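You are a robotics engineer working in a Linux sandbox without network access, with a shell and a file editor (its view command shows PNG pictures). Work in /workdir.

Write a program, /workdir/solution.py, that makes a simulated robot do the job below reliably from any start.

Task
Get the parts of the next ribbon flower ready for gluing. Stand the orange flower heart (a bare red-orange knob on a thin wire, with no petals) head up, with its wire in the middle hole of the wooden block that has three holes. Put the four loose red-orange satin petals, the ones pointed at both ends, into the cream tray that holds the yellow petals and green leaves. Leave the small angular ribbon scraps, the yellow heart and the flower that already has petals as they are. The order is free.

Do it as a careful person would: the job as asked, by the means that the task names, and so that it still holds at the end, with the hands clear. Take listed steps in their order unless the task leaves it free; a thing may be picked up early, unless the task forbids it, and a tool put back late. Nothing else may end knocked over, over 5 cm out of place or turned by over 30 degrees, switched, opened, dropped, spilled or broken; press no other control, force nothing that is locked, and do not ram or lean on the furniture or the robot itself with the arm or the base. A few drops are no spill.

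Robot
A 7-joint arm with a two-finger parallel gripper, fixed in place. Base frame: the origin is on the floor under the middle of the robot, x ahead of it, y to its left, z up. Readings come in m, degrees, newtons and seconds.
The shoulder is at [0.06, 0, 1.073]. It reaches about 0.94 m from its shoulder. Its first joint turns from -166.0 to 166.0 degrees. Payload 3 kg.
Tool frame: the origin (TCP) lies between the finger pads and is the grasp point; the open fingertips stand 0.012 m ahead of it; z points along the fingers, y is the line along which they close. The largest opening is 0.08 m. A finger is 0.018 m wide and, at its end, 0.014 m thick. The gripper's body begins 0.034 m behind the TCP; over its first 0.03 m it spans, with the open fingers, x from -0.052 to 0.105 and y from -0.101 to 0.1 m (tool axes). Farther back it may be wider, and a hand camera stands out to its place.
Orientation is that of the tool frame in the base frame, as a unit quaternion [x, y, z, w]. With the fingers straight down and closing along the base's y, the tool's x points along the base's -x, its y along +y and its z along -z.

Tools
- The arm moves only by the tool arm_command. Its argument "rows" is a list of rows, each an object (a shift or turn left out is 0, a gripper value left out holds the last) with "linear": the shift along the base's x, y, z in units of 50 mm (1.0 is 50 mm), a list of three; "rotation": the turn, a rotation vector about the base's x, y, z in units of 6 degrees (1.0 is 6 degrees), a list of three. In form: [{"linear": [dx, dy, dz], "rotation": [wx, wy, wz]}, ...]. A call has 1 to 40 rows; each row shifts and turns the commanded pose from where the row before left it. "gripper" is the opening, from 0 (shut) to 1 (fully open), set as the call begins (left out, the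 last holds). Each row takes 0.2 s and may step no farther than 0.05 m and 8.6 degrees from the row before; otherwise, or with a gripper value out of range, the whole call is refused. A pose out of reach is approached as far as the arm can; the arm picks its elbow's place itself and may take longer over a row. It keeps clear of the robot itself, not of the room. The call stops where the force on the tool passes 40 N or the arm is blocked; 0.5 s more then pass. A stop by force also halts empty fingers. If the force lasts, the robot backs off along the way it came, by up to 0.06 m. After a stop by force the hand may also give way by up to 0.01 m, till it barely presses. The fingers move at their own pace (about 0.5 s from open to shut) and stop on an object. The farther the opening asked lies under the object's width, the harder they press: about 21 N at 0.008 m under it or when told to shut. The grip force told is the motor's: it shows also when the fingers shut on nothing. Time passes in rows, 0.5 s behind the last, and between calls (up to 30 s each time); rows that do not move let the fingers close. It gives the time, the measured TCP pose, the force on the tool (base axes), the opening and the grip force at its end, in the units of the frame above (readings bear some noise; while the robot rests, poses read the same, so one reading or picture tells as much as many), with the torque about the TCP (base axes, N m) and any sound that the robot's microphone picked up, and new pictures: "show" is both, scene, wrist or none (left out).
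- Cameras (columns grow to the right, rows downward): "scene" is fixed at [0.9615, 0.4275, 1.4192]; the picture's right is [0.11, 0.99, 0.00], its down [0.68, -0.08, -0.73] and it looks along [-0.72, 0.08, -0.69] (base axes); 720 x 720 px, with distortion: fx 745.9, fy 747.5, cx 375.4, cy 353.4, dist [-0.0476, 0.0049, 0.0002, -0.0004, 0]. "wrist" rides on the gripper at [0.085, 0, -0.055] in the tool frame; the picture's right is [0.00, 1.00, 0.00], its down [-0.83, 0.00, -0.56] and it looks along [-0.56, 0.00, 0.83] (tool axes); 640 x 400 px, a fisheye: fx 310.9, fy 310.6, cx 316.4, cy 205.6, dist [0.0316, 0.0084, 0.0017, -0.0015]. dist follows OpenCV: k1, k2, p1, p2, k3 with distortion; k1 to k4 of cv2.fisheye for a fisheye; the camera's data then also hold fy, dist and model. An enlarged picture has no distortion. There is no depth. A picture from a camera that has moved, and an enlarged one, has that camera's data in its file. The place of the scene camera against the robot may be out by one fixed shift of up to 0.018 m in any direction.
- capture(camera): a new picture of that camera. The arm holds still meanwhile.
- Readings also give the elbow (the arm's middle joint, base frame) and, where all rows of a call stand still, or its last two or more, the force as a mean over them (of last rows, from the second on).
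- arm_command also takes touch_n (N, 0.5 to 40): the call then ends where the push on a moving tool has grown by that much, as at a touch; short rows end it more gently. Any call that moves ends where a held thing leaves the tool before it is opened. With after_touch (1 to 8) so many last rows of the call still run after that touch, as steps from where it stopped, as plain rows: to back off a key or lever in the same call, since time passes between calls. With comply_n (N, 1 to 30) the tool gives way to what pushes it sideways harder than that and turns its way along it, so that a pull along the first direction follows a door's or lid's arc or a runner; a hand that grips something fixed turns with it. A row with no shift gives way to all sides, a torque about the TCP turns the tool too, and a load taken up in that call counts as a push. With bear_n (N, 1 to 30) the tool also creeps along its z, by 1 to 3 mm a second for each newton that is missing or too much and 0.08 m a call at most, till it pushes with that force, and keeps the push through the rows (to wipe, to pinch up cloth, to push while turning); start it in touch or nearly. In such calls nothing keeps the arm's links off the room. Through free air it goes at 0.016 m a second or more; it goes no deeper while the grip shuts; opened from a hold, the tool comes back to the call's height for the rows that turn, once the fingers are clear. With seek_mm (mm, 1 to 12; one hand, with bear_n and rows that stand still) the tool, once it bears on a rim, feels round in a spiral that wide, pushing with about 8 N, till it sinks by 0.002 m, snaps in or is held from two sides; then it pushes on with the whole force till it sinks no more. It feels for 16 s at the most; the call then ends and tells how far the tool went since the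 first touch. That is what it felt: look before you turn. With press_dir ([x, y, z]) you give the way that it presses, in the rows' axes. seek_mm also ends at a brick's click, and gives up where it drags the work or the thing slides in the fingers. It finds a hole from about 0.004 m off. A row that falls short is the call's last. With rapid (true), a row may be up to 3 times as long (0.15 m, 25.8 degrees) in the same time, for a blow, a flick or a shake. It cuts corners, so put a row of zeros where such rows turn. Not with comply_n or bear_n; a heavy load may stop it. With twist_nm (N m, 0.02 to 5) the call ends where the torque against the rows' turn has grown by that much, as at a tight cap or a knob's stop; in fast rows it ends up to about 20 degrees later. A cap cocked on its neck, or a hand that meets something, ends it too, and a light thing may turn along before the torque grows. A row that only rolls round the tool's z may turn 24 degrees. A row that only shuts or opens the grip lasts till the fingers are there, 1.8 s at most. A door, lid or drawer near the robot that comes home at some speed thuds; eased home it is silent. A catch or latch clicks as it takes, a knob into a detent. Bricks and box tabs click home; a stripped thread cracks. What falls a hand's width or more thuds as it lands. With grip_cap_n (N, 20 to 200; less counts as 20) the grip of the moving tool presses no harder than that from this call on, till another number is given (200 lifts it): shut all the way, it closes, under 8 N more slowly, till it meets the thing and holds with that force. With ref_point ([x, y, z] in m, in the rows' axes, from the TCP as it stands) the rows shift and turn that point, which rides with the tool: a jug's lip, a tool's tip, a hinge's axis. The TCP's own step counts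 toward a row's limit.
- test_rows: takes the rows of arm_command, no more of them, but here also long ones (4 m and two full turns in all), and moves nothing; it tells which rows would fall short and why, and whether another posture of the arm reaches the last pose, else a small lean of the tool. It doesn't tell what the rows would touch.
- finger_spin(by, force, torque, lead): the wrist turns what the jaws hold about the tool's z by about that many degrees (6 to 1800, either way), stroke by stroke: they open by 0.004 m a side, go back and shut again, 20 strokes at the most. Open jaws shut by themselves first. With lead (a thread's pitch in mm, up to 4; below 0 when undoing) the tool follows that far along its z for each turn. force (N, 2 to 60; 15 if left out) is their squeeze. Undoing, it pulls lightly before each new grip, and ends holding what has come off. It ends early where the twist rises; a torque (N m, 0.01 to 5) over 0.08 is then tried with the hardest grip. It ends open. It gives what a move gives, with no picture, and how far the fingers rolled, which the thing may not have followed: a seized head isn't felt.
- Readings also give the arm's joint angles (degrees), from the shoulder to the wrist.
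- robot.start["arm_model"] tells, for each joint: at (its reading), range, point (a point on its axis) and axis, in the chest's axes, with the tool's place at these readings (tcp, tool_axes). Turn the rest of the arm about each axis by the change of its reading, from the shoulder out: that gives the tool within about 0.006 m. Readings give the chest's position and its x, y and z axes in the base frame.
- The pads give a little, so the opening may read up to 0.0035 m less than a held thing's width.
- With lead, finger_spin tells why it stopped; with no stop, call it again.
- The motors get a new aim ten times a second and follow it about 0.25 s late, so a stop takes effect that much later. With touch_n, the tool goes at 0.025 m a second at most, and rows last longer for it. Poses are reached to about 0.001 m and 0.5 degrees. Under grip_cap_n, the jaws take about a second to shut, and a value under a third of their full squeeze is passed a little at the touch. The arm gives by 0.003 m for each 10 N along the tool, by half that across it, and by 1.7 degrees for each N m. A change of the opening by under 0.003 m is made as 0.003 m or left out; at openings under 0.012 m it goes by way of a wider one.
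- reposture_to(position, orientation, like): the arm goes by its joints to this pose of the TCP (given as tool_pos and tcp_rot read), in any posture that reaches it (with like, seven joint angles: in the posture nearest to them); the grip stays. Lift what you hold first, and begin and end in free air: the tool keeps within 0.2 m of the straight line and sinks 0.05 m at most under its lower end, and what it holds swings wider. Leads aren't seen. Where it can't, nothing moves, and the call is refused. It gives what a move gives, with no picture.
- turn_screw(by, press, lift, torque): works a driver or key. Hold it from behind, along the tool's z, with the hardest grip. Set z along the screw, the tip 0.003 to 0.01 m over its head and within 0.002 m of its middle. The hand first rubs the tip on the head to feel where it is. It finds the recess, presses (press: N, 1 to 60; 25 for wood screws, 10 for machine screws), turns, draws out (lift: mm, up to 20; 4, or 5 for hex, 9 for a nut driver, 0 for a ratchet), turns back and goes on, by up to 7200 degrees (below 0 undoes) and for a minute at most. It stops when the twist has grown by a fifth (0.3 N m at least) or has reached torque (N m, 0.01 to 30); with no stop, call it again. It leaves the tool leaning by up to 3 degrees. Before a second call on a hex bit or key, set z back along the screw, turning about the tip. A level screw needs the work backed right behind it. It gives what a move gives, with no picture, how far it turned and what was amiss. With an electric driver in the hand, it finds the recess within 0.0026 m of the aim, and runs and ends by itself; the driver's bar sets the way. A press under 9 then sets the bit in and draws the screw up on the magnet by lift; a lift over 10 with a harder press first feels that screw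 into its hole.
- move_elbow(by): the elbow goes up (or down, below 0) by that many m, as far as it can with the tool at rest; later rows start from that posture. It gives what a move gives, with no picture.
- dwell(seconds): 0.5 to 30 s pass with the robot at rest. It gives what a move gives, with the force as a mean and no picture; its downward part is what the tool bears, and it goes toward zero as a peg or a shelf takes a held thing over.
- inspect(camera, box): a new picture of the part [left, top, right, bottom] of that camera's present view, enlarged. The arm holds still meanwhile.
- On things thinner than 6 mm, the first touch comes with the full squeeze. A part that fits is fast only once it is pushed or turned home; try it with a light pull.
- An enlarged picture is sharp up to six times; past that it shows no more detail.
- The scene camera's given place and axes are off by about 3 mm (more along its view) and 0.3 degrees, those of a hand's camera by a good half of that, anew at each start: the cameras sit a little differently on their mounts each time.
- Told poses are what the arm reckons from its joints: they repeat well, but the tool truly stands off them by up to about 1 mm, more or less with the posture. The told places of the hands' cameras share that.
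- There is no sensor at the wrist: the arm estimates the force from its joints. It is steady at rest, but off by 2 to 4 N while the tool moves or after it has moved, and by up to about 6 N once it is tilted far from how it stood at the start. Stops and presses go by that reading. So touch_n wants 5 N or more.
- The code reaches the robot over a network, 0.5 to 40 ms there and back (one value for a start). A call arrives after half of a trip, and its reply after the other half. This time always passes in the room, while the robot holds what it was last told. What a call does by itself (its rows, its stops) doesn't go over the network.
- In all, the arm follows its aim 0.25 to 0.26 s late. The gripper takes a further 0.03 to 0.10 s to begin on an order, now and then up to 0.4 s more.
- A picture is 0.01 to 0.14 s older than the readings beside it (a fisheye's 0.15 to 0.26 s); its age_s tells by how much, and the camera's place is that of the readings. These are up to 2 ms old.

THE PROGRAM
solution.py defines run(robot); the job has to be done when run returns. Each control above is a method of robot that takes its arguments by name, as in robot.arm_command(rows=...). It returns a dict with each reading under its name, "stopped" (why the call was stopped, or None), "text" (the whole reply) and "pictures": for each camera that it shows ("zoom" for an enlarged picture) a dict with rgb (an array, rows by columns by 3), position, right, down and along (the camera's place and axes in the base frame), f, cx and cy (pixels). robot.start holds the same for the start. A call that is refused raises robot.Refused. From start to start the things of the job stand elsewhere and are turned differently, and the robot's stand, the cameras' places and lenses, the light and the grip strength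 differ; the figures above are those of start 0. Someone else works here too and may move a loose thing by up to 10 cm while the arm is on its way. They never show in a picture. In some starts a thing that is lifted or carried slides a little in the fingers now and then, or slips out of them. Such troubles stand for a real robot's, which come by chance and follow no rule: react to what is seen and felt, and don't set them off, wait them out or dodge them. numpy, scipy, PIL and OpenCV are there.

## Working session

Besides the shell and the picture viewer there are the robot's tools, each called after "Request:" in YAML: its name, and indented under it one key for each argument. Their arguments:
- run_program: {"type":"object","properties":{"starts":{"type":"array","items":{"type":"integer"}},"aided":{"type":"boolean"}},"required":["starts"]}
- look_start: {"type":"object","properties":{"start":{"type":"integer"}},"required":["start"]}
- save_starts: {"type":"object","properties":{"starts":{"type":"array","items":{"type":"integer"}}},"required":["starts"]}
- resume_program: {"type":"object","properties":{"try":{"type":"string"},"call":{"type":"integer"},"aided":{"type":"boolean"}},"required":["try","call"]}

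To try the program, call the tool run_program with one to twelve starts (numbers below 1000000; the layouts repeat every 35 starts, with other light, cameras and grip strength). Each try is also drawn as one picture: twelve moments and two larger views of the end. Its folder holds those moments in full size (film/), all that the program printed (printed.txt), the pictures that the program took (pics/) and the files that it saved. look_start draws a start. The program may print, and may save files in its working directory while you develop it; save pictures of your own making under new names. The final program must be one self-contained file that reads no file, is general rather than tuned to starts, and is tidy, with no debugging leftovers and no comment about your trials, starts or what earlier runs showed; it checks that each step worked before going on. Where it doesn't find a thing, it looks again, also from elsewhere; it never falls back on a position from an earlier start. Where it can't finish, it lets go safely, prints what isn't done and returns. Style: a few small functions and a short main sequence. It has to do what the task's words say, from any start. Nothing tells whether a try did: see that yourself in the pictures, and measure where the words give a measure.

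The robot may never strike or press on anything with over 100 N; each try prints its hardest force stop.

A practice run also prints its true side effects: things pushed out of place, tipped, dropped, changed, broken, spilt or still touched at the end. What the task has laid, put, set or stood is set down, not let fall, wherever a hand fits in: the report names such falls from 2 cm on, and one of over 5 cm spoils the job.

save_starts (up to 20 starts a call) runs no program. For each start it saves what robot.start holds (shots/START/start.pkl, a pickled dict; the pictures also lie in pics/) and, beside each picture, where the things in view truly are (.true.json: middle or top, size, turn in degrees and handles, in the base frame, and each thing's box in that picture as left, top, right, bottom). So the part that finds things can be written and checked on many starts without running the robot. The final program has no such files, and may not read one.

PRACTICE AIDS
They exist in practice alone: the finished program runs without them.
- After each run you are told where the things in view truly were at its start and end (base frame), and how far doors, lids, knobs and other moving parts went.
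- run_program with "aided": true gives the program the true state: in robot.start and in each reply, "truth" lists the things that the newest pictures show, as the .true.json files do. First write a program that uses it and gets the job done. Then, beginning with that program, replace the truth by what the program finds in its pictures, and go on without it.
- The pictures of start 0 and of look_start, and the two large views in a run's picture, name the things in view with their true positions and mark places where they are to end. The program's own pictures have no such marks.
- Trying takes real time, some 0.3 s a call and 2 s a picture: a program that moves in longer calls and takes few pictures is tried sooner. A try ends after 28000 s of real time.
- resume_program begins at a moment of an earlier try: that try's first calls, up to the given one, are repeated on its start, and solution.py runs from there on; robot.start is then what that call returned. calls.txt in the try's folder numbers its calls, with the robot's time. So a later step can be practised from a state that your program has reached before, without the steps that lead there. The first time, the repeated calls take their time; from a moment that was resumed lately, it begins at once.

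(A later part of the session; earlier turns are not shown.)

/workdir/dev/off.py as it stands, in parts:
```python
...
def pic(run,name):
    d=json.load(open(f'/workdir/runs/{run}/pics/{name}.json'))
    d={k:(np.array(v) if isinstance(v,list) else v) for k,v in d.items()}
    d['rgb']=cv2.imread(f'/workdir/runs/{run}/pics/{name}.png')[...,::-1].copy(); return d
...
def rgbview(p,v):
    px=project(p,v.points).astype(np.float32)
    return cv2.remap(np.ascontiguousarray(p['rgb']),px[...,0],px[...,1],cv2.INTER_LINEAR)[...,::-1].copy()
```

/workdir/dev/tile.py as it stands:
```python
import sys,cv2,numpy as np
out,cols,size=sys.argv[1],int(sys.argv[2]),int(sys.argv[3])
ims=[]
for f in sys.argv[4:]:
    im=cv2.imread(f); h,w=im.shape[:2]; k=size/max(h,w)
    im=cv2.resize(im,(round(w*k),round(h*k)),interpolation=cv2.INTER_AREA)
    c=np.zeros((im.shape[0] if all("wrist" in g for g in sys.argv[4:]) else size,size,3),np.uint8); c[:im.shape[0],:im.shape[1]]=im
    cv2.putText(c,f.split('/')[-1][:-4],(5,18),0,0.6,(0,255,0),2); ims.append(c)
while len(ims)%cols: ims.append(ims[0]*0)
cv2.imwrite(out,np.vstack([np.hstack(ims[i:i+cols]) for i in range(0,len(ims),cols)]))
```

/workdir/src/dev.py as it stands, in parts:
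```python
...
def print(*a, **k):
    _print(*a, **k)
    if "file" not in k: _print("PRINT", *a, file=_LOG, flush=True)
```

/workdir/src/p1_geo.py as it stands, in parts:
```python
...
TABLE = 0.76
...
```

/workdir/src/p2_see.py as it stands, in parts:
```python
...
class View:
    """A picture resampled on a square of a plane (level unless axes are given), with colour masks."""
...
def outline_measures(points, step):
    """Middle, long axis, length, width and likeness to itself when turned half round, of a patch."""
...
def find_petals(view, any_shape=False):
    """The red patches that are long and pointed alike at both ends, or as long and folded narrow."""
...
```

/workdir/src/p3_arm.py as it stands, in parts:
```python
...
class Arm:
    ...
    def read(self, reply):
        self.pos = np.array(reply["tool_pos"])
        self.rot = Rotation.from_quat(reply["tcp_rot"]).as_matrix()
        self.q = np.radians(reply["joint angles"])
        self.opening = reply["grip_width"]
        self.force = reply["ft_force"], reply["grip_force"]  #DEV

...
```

```bash
cd /workdir && cat src/p1_geo.py src/p2_see.py
```

```text
"""Get the parts of a ribbon flower ready: four petals into the tray, the heart into the block.

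Pictures are resampled on planes, so all finding is done in metres. The scene camera says
roughly where things are, the wrist camera measures them just before each grasp, and the
scene camera's enlarged picture guides the wire into the hole.
"""
import itertools
from collections import namedtuple

import cv2
import numpy as np
from scipy import ndimage
from scipy.spatial.transform import Rotation

TABLE = 0.76
BLOCK_TOP = TABLE + 0.05
TRAY_FLOOR, TRAY_TOP = TABLE + 0.004, TABLE + 0.016
CLUTTER_TOP = TABLE + 0.033             # no loose thing but the block is higher
TRAVEL = TABLE + 0.053                  # TCP height at which things are carried
UPRIGHT_REACH = 0.785                   # how far out the fingers still reach the table straight down
FULL_REACH = 0.92                       # beyond this nothing can be touched
BLOCK_HALF = (0.11, 0.04, 0.025)
TRAY_HALF = (0.085, 0.065, 0.008)
TRAY_WALL = 0.008
HOLE_PITCH, HOLE_DEPTH = 0.075, 0.038
WIRE = 0.172                            # from the middle of the heart's head to the wire's tip
WIRE_RADIUS, HEAD_RADIUS = 0.0012, 0.012
PETALS = 4
FINGERTIP, FINGER_WIDTH, FINGER_THICK = 0.014, 0.018, 0.014
X, Y, UP = np.eye(3)

Petal = namedtuple("Petal", "centre axis points")
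Heart = namedtuple("Heart", "head wire")        # wire: unit vector from head to tip


class Trouble(Exception):
    """A step did not work out; the caller looks again and retries."""


class Missing(Trouble):
    """A thing was not found, or is out of reach, even after looking round."""


# ---------------------------------------------------------------- geometry

def unit(v):
    return v / np.linalg.norm(v)


def level(v):
    """The horizontal part of a vector."""
    return v * (1, 1, 0)


def at_height(point, z):
    return np.array([point[0], point[1], z])


def turned(v, degrees, axis=UP):
    return Rotation.from_rotvec(axis * np.radians(degrees)).as_matrix() @ v


def frame(z, x):
    """The orientation with this z axis whose x axis is nearest to x."""
    z = unit(z)
    x = unit(x - z * (x @ z))
    return np.column_stack([x, np.cross(z, x), z])


def hand_down(x, lean=0):
    """Fingers down with the camera on side x; a positive lean points them away from that side."""
    return turned(frame(-UP, x), lean, np.cross(UP, unit(level(x))))


def degrees_between(rot, other):
    return np.degrees(Rotation.from_matrix(rot @ other.T).magnitude())


def on_plane(eye, point, origin, normal):
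    """Where the line of sight from eye through point meets a plane."""
    return eye + (point - eye) * ((origin - eye) @ normal) / ((point - eye) @ normal)


def near(point, places, distance):
    return any(np.linalg.norm(level(point - place)) < distance for place in places)


def grid(*axes):
    """All combinations of the values, one to a row."""
    return np.stack(np.meshgrid(*axes, indexing="ij"), -1).reshape(-1, len(axes))


def wire_points(heart, count=18):
    return heart.head + np.linspace(0, WIRE, count)[:, None] * heart.wire


def distance_to_heart(points, heart):
    return np.linalg.norm(level(points[..., None, :] - wire_points(heart)), axis=-1).min(-1)


class Box:
    """An upright box; its first axis is given, its second lies to the left of that."""

    def __init__(self, centre, axis, half):
        self.centre, self.half = np.array(centre), np.array(half)
        self.axes = frame(UP, axis).T

    def gap(self, points, dims=3):
        """Distance from the box, negative inside; with dims=2 as seen from above."""
        over = (np.abs((points - self.centre) @ self.axes.T) - self.half)[..., :dims]
        return np.linalg.norm(np.maximum(over, 0), axis=-1) + np.minimum(over.max(-1), 0)


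# ---------------------------------------------------------------- finding things in pictures

def project(pic, points):
    """Pixels of base-frame points."""
    local = (points - pic["position"]) @ np.array([pic["right"], pic["down"], pic["along"]]).T
    x, y, z = np.moveaxis(local, -1, 0)
    k = pic.get("dist", np.zeros(5))
    if pic.get("model") == "fisheye":
        r = np.hypot(x, y) + 1e-9
        angle = np.arctan2(r, z)
        scale = angle * np.polyval([*k[3::-1], 1], angle ** 2) / r
        u, v = x * scale, y * scale
    else:
        x, y = x / np.maximum(z, 1e-3), y / np.maximum(z, 1e-3)
        r2 = x * x + y * y
        scale = np.polyval([k[4], k[1], k[0], 1], np.minimum(r2, 1.5))
        u = x * scale + 2 * k[2] * x * y + k[3] * (r2 + 2 * x * x)
        v = y * scale + 2 * k[3] * x * y + k[2] * (r2 + 2 * y * y)
    return np.stack([pic["cx"] + pic["f"] * u, pic["cy"] + pic.get("fy", pic["f"]) * v], -1)


class View:
    """A picture resampled on a square of a plane (level unless axes are given), with colour masks."""

    def __init__(self, pic, centre, half, step, axes=(X, Y)):
        self.eye, self.step, self.axes = pic["position"], step, np.array(axes)
        self.normal = np.cross(*self.axes)
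        self.corner = centre - half * self.axes.sum(0)
        cells = np.arange(int(2 * half / step))
        self.points = self.corner + step * np.dstack(np.meshgrid(cells, cells)) @ self.axes
        pixels = project(pic, self.points).astype(np.float32)
        size = np.array(pic["rgb"].shape[1::-1])
        self.seen = ((pixels > 1) & (pixels < size - 2)).all(-1)
        rgb = cv2.remap(np.ascontiguousarray(pic["rgb"]), pixels[..., 0], pixels[..., 1],
                        cv2.INTER_LINEAR, borderMode=cv2.BORDER_REPLICATE).astype(np.float32) + 6
        self.bright = rgb.max(-1)
        self.warm = np.log(rgb[..., 0] / rgb[..., 1])
        self.gold = np.log(rgb[..., 1] / rgb[..., 2])
        self.red = self.seen & (self.warm > 0.7)
        self.green = self.seen & (self.warm < -0.35) & (self.gold > 0.1)
        self.yellow = self.seen & (self.gold > 0.75) & (np.abs(self.warm - 0.15) < 0.35)

    def at(self, image, points, outside=0, order=0):
        """The values of one of the view's images at base-frame points."""
        cells = np.moveaxis((points - self.corner) @ self.axes[::-1].T / self.step, -1, 0)
        return ndimage.map_coordinates(image.astype(np.float32), cells, order=order, cval=outside)

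    def disc(self, width):
        size = max(3, int(width / self.step) // 2 * 2 + 1)
        return cv2.getStructuringElement(cv2.MORPH_ELLIPSE, (size, size))

    def opened(self, mask, width):
        return cv2.morphologyEx(mask.astype(np.uint8), cv2.MORPH_OPEN, self.disc(width)) > 0

    def darkness(self, width):
        """How much darker than their surroundings marks narrower than width are, from 0 to 1."""
        smooth = cv2.GaussianBlur(self.bright, (0, 0), 0.7)
        return self.seen * (1 - smooth / cv2.morphologyEx(smooth, cv2.MORPH_CLOSE, self.disc(width)))

    def off_grey(self):
        """The two colour measures without the light's cast."""
        grey = self.seen & (np.abs(self.warm) < 0.3) & (np.abs(self.gold) < 0.3)
        if not grey.any():
            return self.warm, self.gold
        return self.warm - np.median(self.warm[grey]), self.gold - np.median(self.gold[grey])

    def things(self):
        """Whatever is too coloured or too dark to be bare table."""
        warm, gold = self.off_grey()
        dark = self.bright < 0.5 * np.median(self.bright[self.seen])
        return self.seen & self.opened((np.hypot(warm, gold) > 0.3) | dark, 0.002)

    def room(self, mask):
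        """An image of the distance from the mask."""
        return cv2.distanceTransform((~mask).astype(np.uint8), cv2.DIST_L2, 5).clip(0, 1e4) * self.step

    def blobs(self, mask, least, most):
        """The points of each connected patch whose area lies between least and most mm^2."""
        count, labels, stats, _ = cv2.connectedComponentsWithStats(mask.astype(np.uint8))
        areas = stats[:, cv2.CC_STAT_AREA] * (self.step * 1e3) ** 2
        return [self.points[labels == i] for i in range(1, count) if least < areas[i] < most]


def find_wood(view):
    """Middles of the wood-coloured patches that could be the block, the likeliest first."""
    warm, gold = view.off_grey()
    wood = view.opened(view.seen & (np.abs(warm - 0.22) < 0.14) & (np.abs(gold - 0.45) < 0.25), 0.015)
    patches = view.blobs(wood, 6e3, 6e4)
    return [p.mean(0) for p in sorted(patches, key=lambda p: abs(len(p) * view.step ** 2 - 0.027))]


def find_spots(view):
    """Middles of the small dark spots in wood."""
    dark = view.opened(view.darkness(0.012) > 0.33, 0.003)
    wood = cv2.medianBlur(np.uint8(view.gold > 0.17), int(0.008 / view.step) * 2 + 1)
    spots = [p.mean(0) for p in view.blobs(dark, 7, 70) if np.ptp(p, axis=0).max() < 0.013]
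    return [p for p in spots if view.at(wood, p[None])[0]]


def find_holes(view):
    """The block's three holes in their order, or None."""
    spots, best, least = find_spots(view), None, 0.005
    for first, last in itertools.combinations(spots, 2):
        spread = abs(np.linalg.norm(first - last) / 2 - HOLE_PITCH)
        if spread < least:
            for middle in spots:
                misfit = spread + np.linalg.norm(middle - (first + last) / 2)
                if misfit < least:
                    best, least = np.array([first, middle, last]), misfit
    return best


def find_tray(view):
    """The cream rectangle round the yellow petals and green leaves, or None."""
    kinds = [[p.mean(0) for p in view.blobs(mask, 120, 1800)] for mask in (view.green, view.yellow)]
    marks = np.array(kinds[0] + kinds[1]).reshape(-1, 3)
    close = np.linalg.norm(marks[:, None] - marks, axis=-1) < 0.11
    votes = close[:, :len(kinds[0])].sum(1) * close[:, len(kinds[0]):].sum(1)
    if not votes.any():
        return None
    warm, gold = view.off_grey()
    cream = np.where(view.seen & (np.abs(warm) < 0.12) & (np.abs(gold) < 0.27), gold, np.nan)
    side = np.linspace(-0.8, 0.8, 9)
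    outline = np.vstack([grid(side, [-1, 1]), grid([-1, 1], side)])
    inner, outer = (np.vstack([outline * TRAY_HALF[:2] + sign * depth * np.trunc(outline)
                               for depth in (0.002, 0.005, 0.009)]) for sign in (-1, 1))
    centre, angle = marks[close[votes.argmax()]].mean(0), 0
    for reach, swing, turns in ((0.04, 90, 37), (0.005, 5, 11)):
        centres = centre + grid(*[np.linspace(-reach, reach, 17)] * 2, [0])
        fits = []
        for a in angle + np.linspace(-swing, swing, turns):
            axes = np.array([turned(X, a), turned(Y, a)])
            inside, outside = (view.at(cream, centres[:, None] + p @ axes, np.nan) for p in (inner, outer))
            edge = np.nan_to_num(np.clip(inside - outside, -0.1, 0.1)).mean(1)
            fits.append((edge.max(), a, edge.argmax()))
        contrast, angle, index = max(fits)
        centre = centres[index]
    if contrast < 0.025:
        return None
    return Box(at_height(centre, TABLE + TRAY_HALF[2]), turned(X, angle), TRAY_HALF)


def outline_measures(points, step):
    """Middle, long axis, length, width and likeness to itself when turned half round, of a patch."""
    centre = points.mean(0)
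    axis = np.linalg.svd(points - centre, full_matrices=False)[2][0]
    local = (points - centre) @ np.array([axis, np.cross(UP, axis)]).T
    hull = cv2.convexHull(np.float32(local * 1e3))
    shared = cv2.intersectConvexConvex(hull, -hull)[0]
    length, width = np.ptp(local, axis=0) + step
    return centre, axis, length, width, shared / max(cv2.contourArea(hull), 1)


def find_petals(view, any_shape=False):
    """The red patches that are long and pointed alike at both ends, or as long and folded narrow."""
    petals = []
    for points in view.blobs(ndimage.binary_fill_holes(view.red), 90, 1300):
        centre, axis, length, width, likeness = outline_measures(points, view.step)
        flat, folded = width < 0.6 * length and likeness > 0.8, width < 0.38 * length and likeness > 0.65
        if any_shape or 0.031 < length < 0.054 and (flat or folded):
            petals.append(Petal(centre, axis, points))
    return petals


def trace_wire(view, dark, head, wire):
    """Fit the line of a wire to the dark ridge next to a first guess."""
    along = np.arange(0.018, 0.15, 0.002)
    for reach in (0.004, 0.0025):
        side = np.cross(view.normal, wire)
        offsets = np.linspace(-reach, reach, 21)
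        ridge = view.at(dark, head + along[:, None, None] * wire + offsets[:, None] * side, order=1)
        weights = np.maximum(ridge - 0.6 * ridge.max(1, keepdims=True), 0) + 1e-9
        line = np.column_stack([along, weights @ offsets / weights.sum(1)])[ridge.max(1) > 0.25]
        if len(line) < 8:
            break
        dx, dy, x, y = cv2.fitLine(np.float32(line * 5e3), cv2.DIST_WELSCH, 1, 0.01, 1e-4).ravel()
        head, wire = head + side * (y - x * dy / dx) / 5e3, unit(wire + side * dy / dx)
    return head, wire


def find_heart(view, guess=None, swing=25):
    """The bare red knob with a straight dark wire, or None; a guess narrows the search."""
    dark = view.darkness(0.007)
    evidence = np.where(view.seen, np.minimum(dark / 0.35, 1) * (dark > 0.12), np.nan)
    evidence[view.yellow | view.red] = -1.5
    along, offsets = np.arange(0.022, 0.15, 0.003), np.arange(-0.014, 0.0141, 0.001)
    if guess is None:
        wires = np.array([turned(view.axes[0], a, view.normal) for a in np.arange(0, 360, 0.75)])
    else:
        ahead = unit(guess.wire - view.normal * (guess.wire @ view.normal))
        wires = np.array([turned(ahead, a, view.normal) for a in np.arange(-swing, swing, 0.5)])
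    sides = np.cross(view.normal, wires)
    rays = (offsets[:, None, None, None] * sides[:, None] + along[:, None] * wires[:, None])
    best, top = None, 0.42
    for points in view.blobs(view.opened(view.red, 0.009), 220, 1700):
        middle = points.mean(0)
        if guess is not None and np.linalg.norm(middle - guess.head) > 0.07:
            continue
        halves = np.array_split(view.at(evidence, middle + rays, np.nan), 2, axis=-1)
        upper, lower = (np.nansum(h, -1).clip(0) / np.isfinite(h).sum(-1).clip(8) for h in halves)
        score = np.sqrt(upper * lower) - max(0, len(points) * view.step ** 2 - 9e-4) * 300
        if score.max() > top:
            top = score.max()
            i, j = np.unravel_index(score.argmax(), score.shape)
            best = points, middle + offsets[i] * sides[j], wires[j]
    if best is None:
        return None
    head, wire = trace_wire(view, dark, *best[1:])
    knob = best[0] - head
    knob = knob[np.abs(knob @ np.cross(view.normal, wire)) < HEAD_RADIUS]
    return Heart(head + wire * np.mean(knob @ wire), wire) if len(knob) else None


def find_tip(view, heart):
    """Where the dark line of the wire ends, or None."""
    along = np.arange(WIRE - 0.03, WIRE + 0.02, 0.0002)
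    points = heart.head + along[:, None] * heart.wire
    dark = view.at(view.darkness(0.005), points, order=1)
    shade = np.median(dark[:50])
    gone = np.convolve(dark < 0.5 * shade, np.ones(8), "valid") == 8
    return points[gone.argmax()] if shade > 0.2 and gone.any() else None
```

```bash
cd /workdir && cat src/p3_arm.py src/p7_main.py src/dev.py dev/off.py dev/ed.py build.sh
```

```text
# ---------------------------------------------------------------- the arm

# Balls (x, y, z, radius in the tool frame) that cover the hand with its camera and wrist.
HAND = np.array([(0, y, -0.063, 0.031) for y in np.linspace(-0.075, 0.075, 7)]
                + [(0.085, 0, -0.058, 0.025), (0.05, 0, -0.09, 0.02), (-0.034, 0, -0.06, 0.025),
                   (0, 0, -0.135, 0.07), (0, 0, -0.19, 0.05), (0, 0, -0.243, 0.048)])
FINGERS = np.array([(0, y, 0, FINGERTIP) for y in (-0.016, 0, 0.016)])


def hover(pos, rot):
    """Where the hand waits, drawn back along its fingers, before it goes down to a pose."""
    return pos + rot[:, 2] / rot[2, 2] * max(TRAVEL - pos[2], 0.038)


def finger_marks(opening, ahead=FINGERTIP):
    """Points that cover both fingertips, in the tool frame."""
    across = opening / 2 + np.linspace(0, FINGER_THICK, 5)
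    return grid(np.linspace(-0.5, 0.5, 5) * FINGER_WIDTH, np.r_[-across, across], [ahead])


class Joints:
    """Forward and inverse kinematics from the arm model that the robot gives."""

    def __init__(self, start):
        model, chest = start["arm_model"], np.array(start["chest position"])
        self.zero = np.radians(model["at"])
        self.low, self.high = np.radians(np.array(model["range"]) + (7, -7)).T
        self.low[3] = np.radians(36)            # short of a stretched elbow
        self.points, self.tcp = model["point"] + chest, model["tcp"] + chest
        self.axes = np.array([unit(np.array(axis)) for axis in model["axis"]])
        self.rot = Rotation.from_matrix(np.transpose(model["tool_axes"])).as_matrix()

    def forward(self, q):
        """The TCP, the tool's orientation, and each joint's point and axis."""
        turns = Rotation.from_rotvec(self.axes * (q - self.zero)[:, None]).as_matrix()
        rot, shift, points, axes = np.eye(3), np.zeros(3), [], []
        for point, axis, turn in zip(self.points, self.axes, turns):
            points.append(rot @ point + shift)
            axes.append(rot @ axis)
            rot = rot @ turn
            shift = points[-1] - rot @ point
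        return rot @ self.tcp + shift, rot @ self.rot, np.array(points), np.array(axes)

    def inverse(self, pos, rot, q):
        """Joint angles near q, with the elbow up, that reach the pose; or None."""
        for count in range(40):
            now, now_rot, points, axes = self.forward(q)
            error = np.r_[pos - now, 0.3 * cv2.Rodrigues(rot @ now_rot.T)[0].ravel()]
            size = np.linalg.norm(error)
            if size < 5e-4:
                return q
            jacobian = np.vstack([np.cross(axes, now - points).T, 0.3 * axes.T])
            inverse = jacobian.T @ np.linalg.inv(jacobian @ jacobian.T + 1e-4 * np.eye(6))
            change = inverse @ error * min(1, 0.1 / size)
            if count < 15:
                change -= (np.eye(7) - inverse @ jacobian)[:, 2] * 0.5 * q[2]
            q = np.clip(q + change * min(1, 0.4 / np.abs(change).max()), self.low, self.high)
        return None

    def seed(self, pos, rot):
        """Rough joint angles for a pose, from which inverse finds the usual posture."""
        out = unit(level(pos - self.points[0]))
        left = np.cross(UP, out)
        bearing = np.arctan2(out[1], out[0])
        if rot[2, 2] > -0.6:
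            return np.array([bearing, 0.4, 0, 2.3, np.copysign(1.6, rot[:, 2] @ left), 1.5, 0])
        roll = np.arctan2(rot[:, 0] @ left, -rot[:, 0] @ out)
        middle = (self.low[6] + self.high[6]) / 2
        return np.array([bearing, 0.5, 0, 1.7, 0, 1, (roll - middle + np.pi) % (2 * np.pi) + middle - np.pi])

    def balls(self, q, extra):
        """Middles and radii of balls that cover forearm and hand, and of extra ones in the tool frame."""
        pos, rot, points, axes = self.forward(q)
        tool = np.vstack([HAND, extra])
        forearm = np.vstack([np.linspace(points[3], points[5], 7),
                             points[5] + 0.06 * axes[5], points[5] - 0.06 * axes[5]])
        return np.vstack([forearm, pos + tool[:, :3] @ rot.T]), np.r_[[0.062] * len(forearm), tool[:, 3]]


class Arm:
    """Collision-checked moves, the gripper and the cameras."""

    def __init__(self, robot):
        self.robot, self.joints = robot, Joints(robot.start)
        self.read(robot.start)
        self.aim = self.home = self.pos, self.rot
        self.obstacles = {}
        self.held = None                        # the heart in the tool frame, while it is held
        self.taken_from = None                  # the pose at which the held thing was picked up
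        self.scene = robot.start["pictures"]["scene"]
        self.scene_shift, self.wrist_shift = np.zeros(3), np.zeros(3)

    def read(self, reply):
        self.pos = np.array(reply["tool_pos"])
        self.rot = Rotation.from_quat(reply["tcp_rot"]).as_matrix()
        self.q = np.radians(reply["joint angles"])
        self.opening = reply["grip_width"]
        self.force = reply["ft_force"], reply["grip_force"]  #DEV

    def command(self, rows, **options):
        """Run rows, with a slow and light grip; False if they were stopped."""
        for first in range(0, len(rows), 40):
            reply = self.robot.arm_command(rows=rows[first:first + 40], grip_cap_n=20, **options)
            self.read(reply)
            if "leant" in reply["text"]: print("LEANT", self.pos, [l for l in reply["text"].splitlines() if "leant" in l])  #DEV
            if reply["stopped"]:
                self.aim = self.pos, self.rot
                log("stopped", reply["stopped"], reply["ft_force"])  #DEV
                return False
        return True

    def follow(self, poses, **options):
        """Move through poses, one to a row unless they lie too far apart; False if stopped."""
        rows = []
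        for pos, rot in poses:
            turn = Rotation.from_matrix(rot @ self.aim[1].T).as_rotvec(degrees=True)
            shift = pos - self.aim[0]
            parts = int(max(np.linalg.norm(shift) / 0.04, np.linalg.norm(turn) / 7)) + 1
            rows += [{"linear": list(shift / parts / 0.05), "rotation": list(turn / parts / 6)}] * parts
            self.aim = pos, rot
        return self.command(rows + [{}], **options)

    def straight(self, pos, rot=None, step=0.02, **options):
        """Move in a straight line, step metres to a row; False if stopped."""
        start, start_rot = self.aim
        turn = Rotation.from_matrix((start_rot if rot is None else rot) @ start_rot.T).as_rotvec()
        count = int(max(np.linalg.norm(pos - start) / step, np.linalg.norm(turn) / 0.08)) + 1
        return self.follow([(start + (pos - start) * t, Rotation.from_rotvec(turn * t).as_matrix() @ start_rot)
                            for t in np.arange(1, count + 1) / count], **options)

    def settle(self, pos, rot):
        """Go to a nearby pose and take out what the tool is measured to be off."""
        for _ in range(3):
            if np.linalg.norm(pos - self.pos) > 0.0005 or degrees_between(rot, self.rot) > 0.4:
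                self.aim = self.pos, self.rot
                self.straight(pos, rot)

    def rise(self, z=TRAVEL):
        if self.aim[0][2] < z - 0.003:
            self.straight(at_height(self.aim[0], z), step=0.012)

    def grip(self, opening):
        return self.command([{}] * 2, gripper=opening / 0.08)

    def release(self, opening):
        """Open little by little at first, so that nothing springs out."""
        for eased in self.opening + np.array([0.0035, 0.007, 0.0105]):
            if eased < opening - 0.003:
                self.grip(eased)
        self.grip(opening)
        self.held = self.taken_from = None

    def clear(self, q, working=False, floor=CLUTTER_TOP):
        """Whether a posture is clear of everything; when working, fingers and load may touch."""
        extra = FINGERS[:0] if working else FINGERS
        if self.held and not working:
            extra = np.vstack([extra, np.column_stack([wire_points(self.held), [HEAD_RADIUS] + [0.004] * 17])])
        middles, radii = self.joints.balls(q, extra)
        return (middles[:, 2] - radii).min() > floor and all((box.gap(middles) > radii).all()
                                                             for box in self.obstacles.values())

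    def posture(self, pos, rot, **limits):
        """Joint angles that reach a pose clear of everything, or None."""
        q = self.joints.inverse(pos, rot, self.joints.seed(pos, rot))
        return q if q is not None and abs(q[2]) < 0.35 and self.clear(q, **limits) else None

    def can_work_at(self, pos, rot, floor=CLUTTER_TOP):
        """Whether a low pose, and the hover over it, can be reached."""
        return (self.posture(pos, rot, working=True, floor=floor) is not None
                and self.posture(hover(pos, rot), rot) is not None)

    def lower_to(self, pos, rot):
        """Come down from the hover; False if something is met on the way."""
        self.settle(hover(pos, rot), rot)
        return self.straight(self.aim[0] + pos - self.pos, step=0.004, touch_n=7) or self.pos[2] < pos[2] + 0.003

    def route(self, corners, rot, goal):
        """Poses along a path of corners, turning on its second leg; None if it is not clear."""
        poses, q = [], self.q
        for leg, (start, end) in enumerate(zip(corners, corners[1:])):
            swing = np.abs(goal - self.q).max() if leg == 1 else 0
            count = int(max(np.linalg.norm(end - start) / 0.025, swing / 0.07) + 0.99)
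            for t in np.arange(1, count + 1) / count:
                between = self.q + (goal - self.q) * np.clip(leg - 1 + t, 0, 1)
                poses.append((start + (end - start) * t, self.joints.forward(between)[1]))
                q = self.joints.inverse(*poses[-1], between)
                leaving = np.linalg.norm(poses[-1][0] - corners[0]) < 0.03 and end[2] > start[2]
                if q is None or not (leaving or self.clear(q)):
                    return None
        return poses + [(corners[-1], rot)]

    def paths(self, start, end):
        """Corners by which to go: the lowest ways first, then such that turn while they rise."""
        heights = TABLE + np.arange(0.08, 0.33, 0.06)
        for height, shares in itertools.product([None, min(start[2], end[2]), *heights],
                                                ((0, 1), (0.45, 1), (0, 0.55), (0.3, 0.7))):
            vias = [self.drawn_in(start + (end - start) * share) for share in shares]
            yield [start, *(at_height(p, height or p[2]) for p in vias), end]
        for height, aside in itertools.product(heights, (0, 0.06 * X, -0.06 * X, 0.06 * Y, -0.06 * Y)):
            yield [start, start, *(at_height(self.drawn_in(p), height) for p in (start + aside, end)), end]

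    def travel(self, pos, rot):
        """Go to a pose in free air by the lowest clear route."""
        goal = self.posture(pos, rot)
        if goal is None:
            raise Trouble("a pose is out of reach")
        poses = next(filter(None, (self.route(path, rot, goal) for path in self.paths(self.aim[0], pos))), None)
        if poses is None:
            raise Trouble("there is no clear route")
        log("travel", pos, len(poses), "top %.3f" % max(p[0][2] for p in poses), "q", np.degrees(goal).round())  #DEV
        if self.follow(poses) and 0.005 < np.linalg.norm(pos - self.pos) < 0.03:
            log("lag", self.pos - pos)  #DEV
            self.command([{}] * 3)
            self.settle(pos, rot)
        if np.linalg.norm(pos - self.pos) > 0.005 or degrees_between(rot, self.rot) > 4:
            log("off", self.pos - pos, degrees_between(rot, self.rot), np.degrees(self.q).round())  #DEV
            self.aim = self.pos, self.rot
            raise Trouble("a move fell short")

    def wrist_picture(self):
        pic = self.robot.capture(camera="wrist")["pictures"]["wrist"]
        return {**pic, "position": pic["position"] + self.rot @ self.wrist_shift}

    def scene_picture(self, centre=None, half=None):
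        """The scene camera's whole view, or its part within half metres of centre enlarged."""
        if centre is None:
            pic = self.robot.capture(camera="scene")["pictures"]["scene"]
        else:
            size = np.array(self.scene["rgb"].shape[1::-1])
            reach = min(half * self.scene["f"] / np.linalg.norm(centre - self.scene["position"]), size.min() / 2)
            middle = np.clip(project(self.scene, centre - self.scene_shift), reach, size - reach)
            box = [int(edge) for edge in np.r_[middle - reach, middle + reach]]
            pic = self.robot.inspect(camera="scene", box=box)["pictures"]["zoom"]
        return {**pic, "position": pic["position"] + self.scene_shift}

    def drawn_in(self, point):
        """The point, moved toward the robot if it lies beyond the reach of the upright hand."""
        out = level(point - self.joints.points[0])
        return point - out * max(0, 1 - (UPRIGHT_REACH - 0.01) / np.linalg.norm(out))

    def look_at(self, point, height, sides=None):
        """A wrist picture with point ahead of the fingers, from height above it."""
        if sides is None:
            inward = unit(level(self.joints.points[0] - point))
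            sides = [turned(inward, a) for a in (0, 35, -35, 70, -70)]
        for lean, side in itertools.product((0, 15, 30, 45), sides):
            rot = hand_down(side, lean)
            sight = rot @ (-0.45, 0, 1)
            pos = point + sight * height / sight[2] - rot @ (0.085, 0, -0.055)
            pos[2] = max(pos[2], TRAVEL)
            if self.posture(pos, rot) is not None:
                self.travel(pos, rot)
                return self.wrist_picture()
        raise Trouble("a place cannot be looked at")


# ---------------------------------------------------------------- the job

def recover(bench, trouble):
    """Say what went wrong, put back whatever is held, and raise the open hand."""
    arm = bench.arm
    print("Looking again:", trouble)
    if arm.held and near(arm.pos, bench.holes, 0.04):
        arm.rise(arm.pos[2] + HOLE_DEPTH + 0.01)        # in case the wire has slid into a hole
    if arm.taken_from:
        pos, rot = arm.taken_from
        try:
            arm.travel(hover(pos, rot), rot)
            arm.lower_to(pos, rot)
        except Trouble:
            arm.straight(at_height(arm.aim[0], TABLE + FINGERTIP), step=0.004, touch_n=7)
    arm.release(PETAL_RELEASE)
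    arm.rise()


def find_bench(bench):
    """Find the block and take a first look round; False if that fails."""
    for _ in range(4):
        try:
            bench.locate_block()
            bench.survey()
            return True
        except Trouble as trouble:
            recover(bench, trouble)
    return False


def heart_stands(bench):
    """Whether the heart stands in its hole; if the hand may hide it, looks again with the arm elsewhere."""
    if stands_in_hole(bench):
        return True
    try:
        bench.arm.travel(*bench.arm.home)
    except Trouble as trouble:
        recover(bench, trouble)
    return stands_in_hole(bench)


def run(robot):
    bench = Bench(Arm(robot))
    if not find_bench(bench):
        print("Not done: the block was not found, so nothing was moved.")
        return
    clear_heart_from_petals(bench)
    fill_tray(bench)
    for _ in range(3):
        stand_heart(bench)
        fill_tray(bench)
        standing = heart_stands(bench)
        if standing:
            break
    if bench.counted < PETALS:
        print(f"Not done: only {bench.counted} of the {PETALS} petals were seen in the tray.")
    if not standing:
        print("Not done: the heart does not stand in the middle hole.")
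    log("RESULT", bench.counted, standing)  #DEV


_LOG = open("log.txt", "w")
np.set_printoptions(precision=4, suppress=True, linewidth=200)
def log(*a):
    print(*a, file=_LOG, flush=True)
def snap(arm):
    if SNAP: arm.robot.inspect(camera="wrist", box=[216, 200, 416, 400])
SNAP = False
_print = print
def print(*a, **k):
    _print(*a, **k)
    if "file" not in k: _print("PRINT", *a, file=_LOG, flush=True)
import sys,json,pickle,glob
for f in sorted(glob.glob('/workdir/src/p*.py')): exec(open(f).read())
np.set_printoptions(precision=4, suppress=True, linewidth=200)
def log(*a): print(*a)
def pic(run,name):
    d=json.load(open(f'/workdir/runs/{run}/pics/{name}.json'))
    d={k:(np.array(v) if isinstance(v,list) else v) for k,v in d.items()}
    d['rgb']=cv2.imread(f'/workdir/runs/{run}/pics/{name}.png')[...,::-1].copy(); return d
def fake(s):
    class R: start=pickle.load(open(f'/workdir/shots/{s%35}/start.pkl','rb'))
    return Bench(Arm(R))
def rgbview(p,v):
    px=project(p,v.points).astype(np.float32)
    return cv2.remap(np.ascontiguousarray(p['rgb']),px[...,0],px[...,1],cv2.INTER_LINEAR)[...,::-1].copy()
def sub(f,a,b):
    f='/workdir/src/'+f; s=open(f).read(); assert s.count(a)==1,(f,a,s.count(a)); open(f,'w').write(s.replace(a,b))
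#!/bin/bash
# build.sh [final] : concatenates src/p*.py into solution.py
cd /workdir
if [ "$1" = final ]; then cat src/p*.py | grep -v '#DEV' > solution.py; else cat src/p*.py src/dev.py $1 > solution.py; fi
python3 -m py_compile solution.py && rm -rf __pycache__; wc -l solution.py
```

```bash
cd /workdir && cat /tmp/h2.py; ls runs/037_start167/pics | head -150 | tr '\n' ' '; cat runs/037_start167/printed.txt; python3 dev/tile.py /tmp/t.png 2 640 runs/037_start167/pics/0{32,33,34,50}_wrist.png
```

```text
exec(open('/workdir/dev/off.py').read())
run='037_start173'
def stereo(a,b,guess):
    sights=[]
    for n in (a,b):
        p=pic(run,n); s=find_heart(View(p, guess.head + 0.07 * guess.wire, 0.2, 0.0006), guess); sights.append((p['position'],s))
    normals = [unit(np.cross(seen.head - eye, seen.wire)) for eye, seen in sights]
    wire = unit(np.cross(*normals)); wire *= np.sign(wire @ guess.wire)
    heads = [on_plane(eye, seen.head, other_eye, normal) for (eye, seen), (other_eye, _), normal in zip(sights, sights[::-1], normals[::-1])]
    return Heart(np.mean(heads, axis=0), wire)
g=Heart(np.array([0.7682, 0.2374, 0.772 ]), np.array([-0.7275,  0.6861,  0.    ]))
ims=[]
for a,b,c in (('156_wrist','158_wrist','168_wrist'),('188_wrist','190_wrist','199_wrist')):
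    heart=g=stereo(a,b,g); print(heart)
    p=pic(run,c); point=heart.head+0.11*heart.wire; side=unit(np.cross(UP, heart.wire))
    view = View(p, point, 0.15, 0.0005, (heart.wire, side))
    head, wire = trace_wire(view, view.darkness(0.007), *heart)
    pts=head + np.linspace(0.02, 0.15, 60)[:, None] * wire
    shown = view.at(view.darkness(0.007), pts, np.nan, 1)
    print('offset',(on_plane(head, head + wire, point, heart.wire) - point) @ side, np.mean(shown>0.25)); print((shown*100).round().astype(int))
    back=cv2.morphologyEx(view.bright,cv2.MORPH_CLOSE,view.disc(0.007)); print(view.at(back,pts).round().astype(int), np.median(view.bright[view.seen]))
    im=rgbview(p,view)
    for q in pts[::6]:
        u=((q-view.corner)@view.axes.T/view.step).round().astype(int); cv2.circle(im,tuple(map(int,u)),1,(0,255,255),-1)
    ims.append(im[240:360,40:460])
cv2.imwrite('/tmp/u.png',cv2.resize(np.vstack(ims),None,fx=2.5,fy=2.5,interpolation=cv2.INTER_CUBIC))
000_scene.json 000_scene.png 000_wrist.json 000_wrist.png 001_scene.json 001_scene.png 002_zoom.json 002_zoom.png 005_wrist.json 005_wrist.png 009_wrist.json 009_wrist.png 012_zoom.json 012_zoom.png 013_scene.json 013_scene.png 014_zoom.json 014_zoom.png 015_zoom.json 015_zoom.png 016_zoom.json 016_zoom.png 019_wrist.json 019_wrist.png 021_wrist.json 021_wrist.png 025_wrist.json 025_wrist.png 034_wrist.json 034_wrist.png 047_wrist.json 047_wrist.png 050_wrist.json 050_wrist.png 055_wrist.json 055_wrist.png 068_wrist.json 068_wrist.png 072_wrist.json 072_wrist.png 080_wrist.json 080_wrist.png 083_wrist.json 083_wrist.png 096_wrist.json 096_wrist.png 098_wrist.json 098_wrist.png 103_wrist.json 103_wrist.png 114_wrist.json 114_wrist.png 117_wrist.json 117_wrist.png 126_wrist.json 126_wrist.png 129_wrist.json 129_wrist.png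 138_wrist.json 138_wrist.png 140_wrist.json 140_wrist.png 145_wrist.json 145_wrist.png 153_wrist.json 153_wrist.png 157_wrist.json 157_wrist.png 165_wrist.json 165_wrist.png 169_wrist.json 169_wrist.png 181_wrist.json 181_wrist.png 183_scene.json 183_scene.png 184_zoom.json 184_zoom.png 185_zoom.json 185_zoom.png 186_zoom.json 186_zoom.png 188_wrist.json 188_wrist.png 190_wrist.json 190_wrist.png 192_wrist.json 192_wrist.png 195_wrist.json 195_wrist.png 197_wrist.json 197_wrist.png 199_wrist.json 199_wrist.png 201_wrist.json 201_wrist.png 203_wrist.json 203_wrist.png 206_wrist.json 206_wrist.png 209_wrist.json 209_wrist.png 211_scene.json 211_scene.png 212_zoom.json 212_zoom.png 213_zoom.json 213_zoom.png 214_zoom.json 214_zoom.png 216_wrist.json 216_wrist.png 218_wrist.json 218_wrist.png 220_wrist.json 220_wrist.png 222_wrist.json 222_wrist.png 225_wrist.json 225_wrist.png 227_wrist.json 227_wrist.png 229_wrist.json 229_wrist.png 231_wrist.json 231_wrist.png 233_wrist.json 233_wrist.png 237_wrist.json 237_wrist.png 239_wrist.json 239_wrist.png 241_wrist.json 241_wrist.png 247_wrist.json 247_wrist.png 256_zoom.json 256_zoom.png 259_zoom.json 259_zoom.png 262_zoom.json 262_zoom.png 270_wrist.json 270_wrist.png 272_scene.json 272_scene.png 273_zoom.json 273_zoom.png 274_zoom.json 274_zoom.png Looking again: the petal was not caught
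Looking again: no loose petal is to be seen
Looking again: no loose petal is to be seen
Looking again: no loose petal is to be seen
Looking again: no loose petal is to be seen
Not done: only 3 of the 4 petals were seen in the tray.[ WARN:0@0.009] global loadsave.cpp:275 findDecoder imread_('runs/037_start167/pics/032_wrist.png'): can't open/read file: check file path/integrity
Traceback (most recent call last):
  File "/workdir/dev/tile.py", line 5, in <module>
    im=cv2.imread(f); h,w=im.shape[:2]; k=size/max(h,w)
                          ^^^^^^^^
AttributeError: 'NoneType' object has no attribute 'shape'
```

```bash
cd /workdir && python3 dev/tile.py /tmp/t.png 2 640 runs/037_start167/pics/{021,025,034,047,050,055}_wrist.png; sed -n 20,40p runs/037_start167/calls.txt | cut -c1-200
```

```text
20 38.0 s capture
21 39.0 s arm_command
22 39.9 s arm_command
23 40.9 s arm_command
24 43.8 s arm_command
25 45.6 s arm_command
26 47.1 s arm_command
27 47.1 s capture
28 48.7 s arm_command
29 49.6 s arm_command
30 50.5 s arm_command
31 53.3 s arm_command
32 54.2 s arm_command
33 55.1 s arm_command
34 56.0 s arm_command
35 57.0 s arm_command
36 58.5 s arm_command
37 62.6 s arm_command
38 62.7 s capture
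39 66.4 s arm_command
40 66.4 s capture
```

View /tmp/t.png

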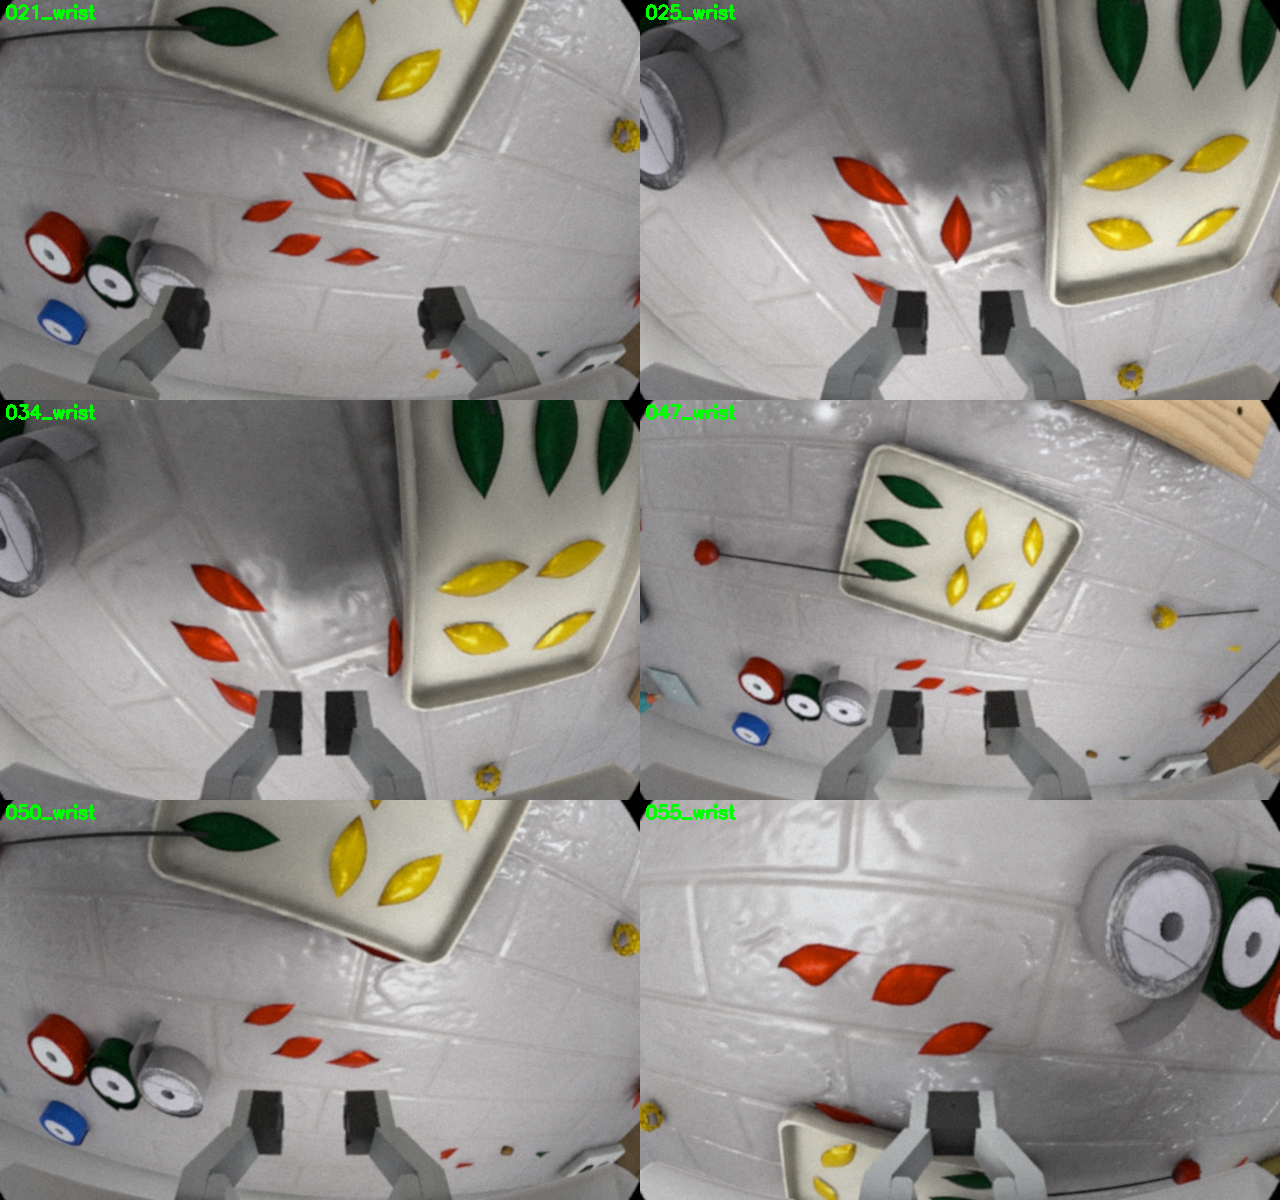

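```bash
cd /workdir; ls dev; cat > /tmp/w.py <<'E'
exec(open('/workdir/dev/off.py').read())
run='037_start167'
ims=[]
for n in ('034','050','055','072','098'):
    p=pic(run,n+'_wrist'); c=np.array([0.468,0.652,TABLE+0.002])
    v=View(p,c,0.05,0.00025); im=rgbview(p,v)
    for q in find_petals(v,True):
        print(n,q.centre,[round(float(x),4) for x in outline_measures(q.points,v.step)[2:]],len(q.points)*v.step**2*1e6, p['position'])
    ims.append(im[::-1])
cv2.imwrite('/tmp/u.png',np.hstack(ims[:3]))
E
python3 /tmp/w.py
```

```text
a1.py
a2.py
a3.py
base.py
e1.py
e2.py
e3.py
e4.py
ed.py
holds.py
inject1.py
inject2.py
jumps.py
kin.py
lay.py
leave.py
m0.png
m1.png
m2.png
mont.py
note.sh
off.py
scan.py
t.png
t1.py
t2.py
t3.py
t4.py
t5.py
t_lamp.py
t_lamp2.py
t_route.py
t_shape.py
t_tray.py
tab.py
tile.py
x_drag.py
x_pinch.py
034 [0.4675 0.6547 0.762 ] [0.0364, 0.0068, 0.8585] 185.49999999999997 [0.5431 0.5831 0.8683]
055 [0.4655 0.6498 0.762 ] [0.0341, 0.0107, 0.8411] 249.31249999999997 [0.594  0.7133 0.8797]
072 [0.4711 0.6508 0.762 ] [0.0378, 0.0057, 0.8559] 155.87499999999997 [0.4405 0.6573 0.8693]
```

View /tmp/u.png

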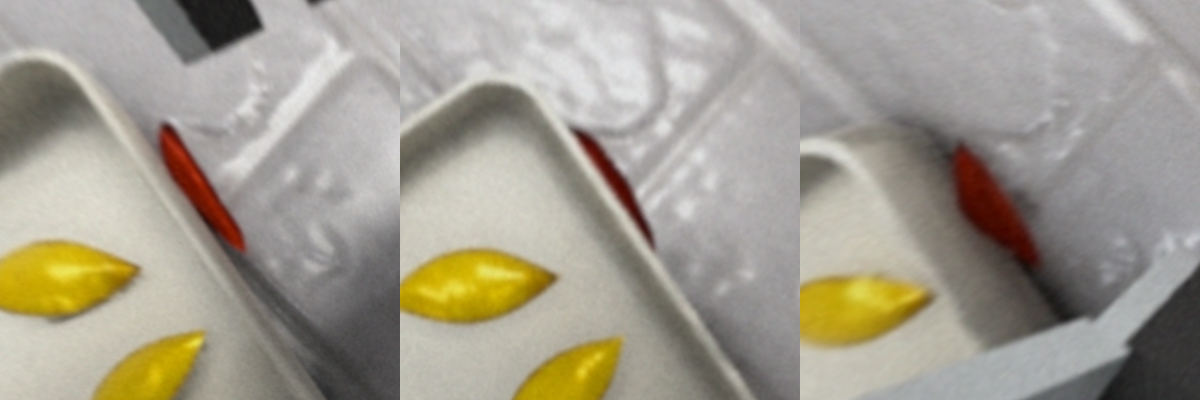

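```bash
cd /workdir && cat > /tmp/w2.py <<'E'
exec(open('/workdir/dev/off.py').read())
run='037_start167'
c=np.array([0.468,0.652,TABLE+0.002]); ims=[]
for n in ('184_zoom','185_zoom','186_zoom','212_zoom','213_zoom','214_zoom','188_wrist','190_wrist'):
    p=pic(run,n)
    v=View(p,c,0.06,0.0004)
    if v.seen.mean()<0.3: continue
    for q in find_petals(v,True):
        print(n,q.centre,[round(float(x),4) for x in outline_measures(q.points,v.step)[2:]],len(q.points)*v.step**2*1e6, p['position'])
    print(n,len(find_petals(v)))
    ims.append(rgbview(p,v)[::-1])
cv2.imwrite('/tmp/u.png',np.hstack(ims))
E
python3 /tmp/w2.py; grep -n "resum" -A12 dev/inject1.py | head -30; ls runs | tail -30; ls runs/033*; head -30 runs/033*/log.txt
```

```text
185_zoom [0.4194 0.6065 0.762 ] [0.0354, 0.0132, 0.7696] 294.4 [-0.1012  0.4741  1.5394]
185_zoom 1
213_zoom [0.4194 0.6065 0.762 ] [0.0354, 0.0134, 0.7685] 294.88 [-0.1012  0.4741  1.5394]
213_zoom 1
188_wrist [0.418  0.6081 0.762 ] [0.025, 0.0108, 0.832] 177.12 [0.4433 0.3128 1.0419]
188_wrist 0
030_start141
030_start143
030_start169
030_start170
030_start174
031_start144
031_start151
031_start152
031_start163
031_start164
031_start172
032_start152
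033_start152
034_start152
035_start150
035_start152
035_start164
035_start165
036_start145
036_start146
036_start147
036_start148
036_start149
036_start153
037_start154
037_start156
037_start160
037_start162
037_start167
037_start173
calls.txt
film
film.png
pics
printed.txt
solution.pyhead: cannot open 'runs/033*/log.txt' for reading: No such file or directory
```

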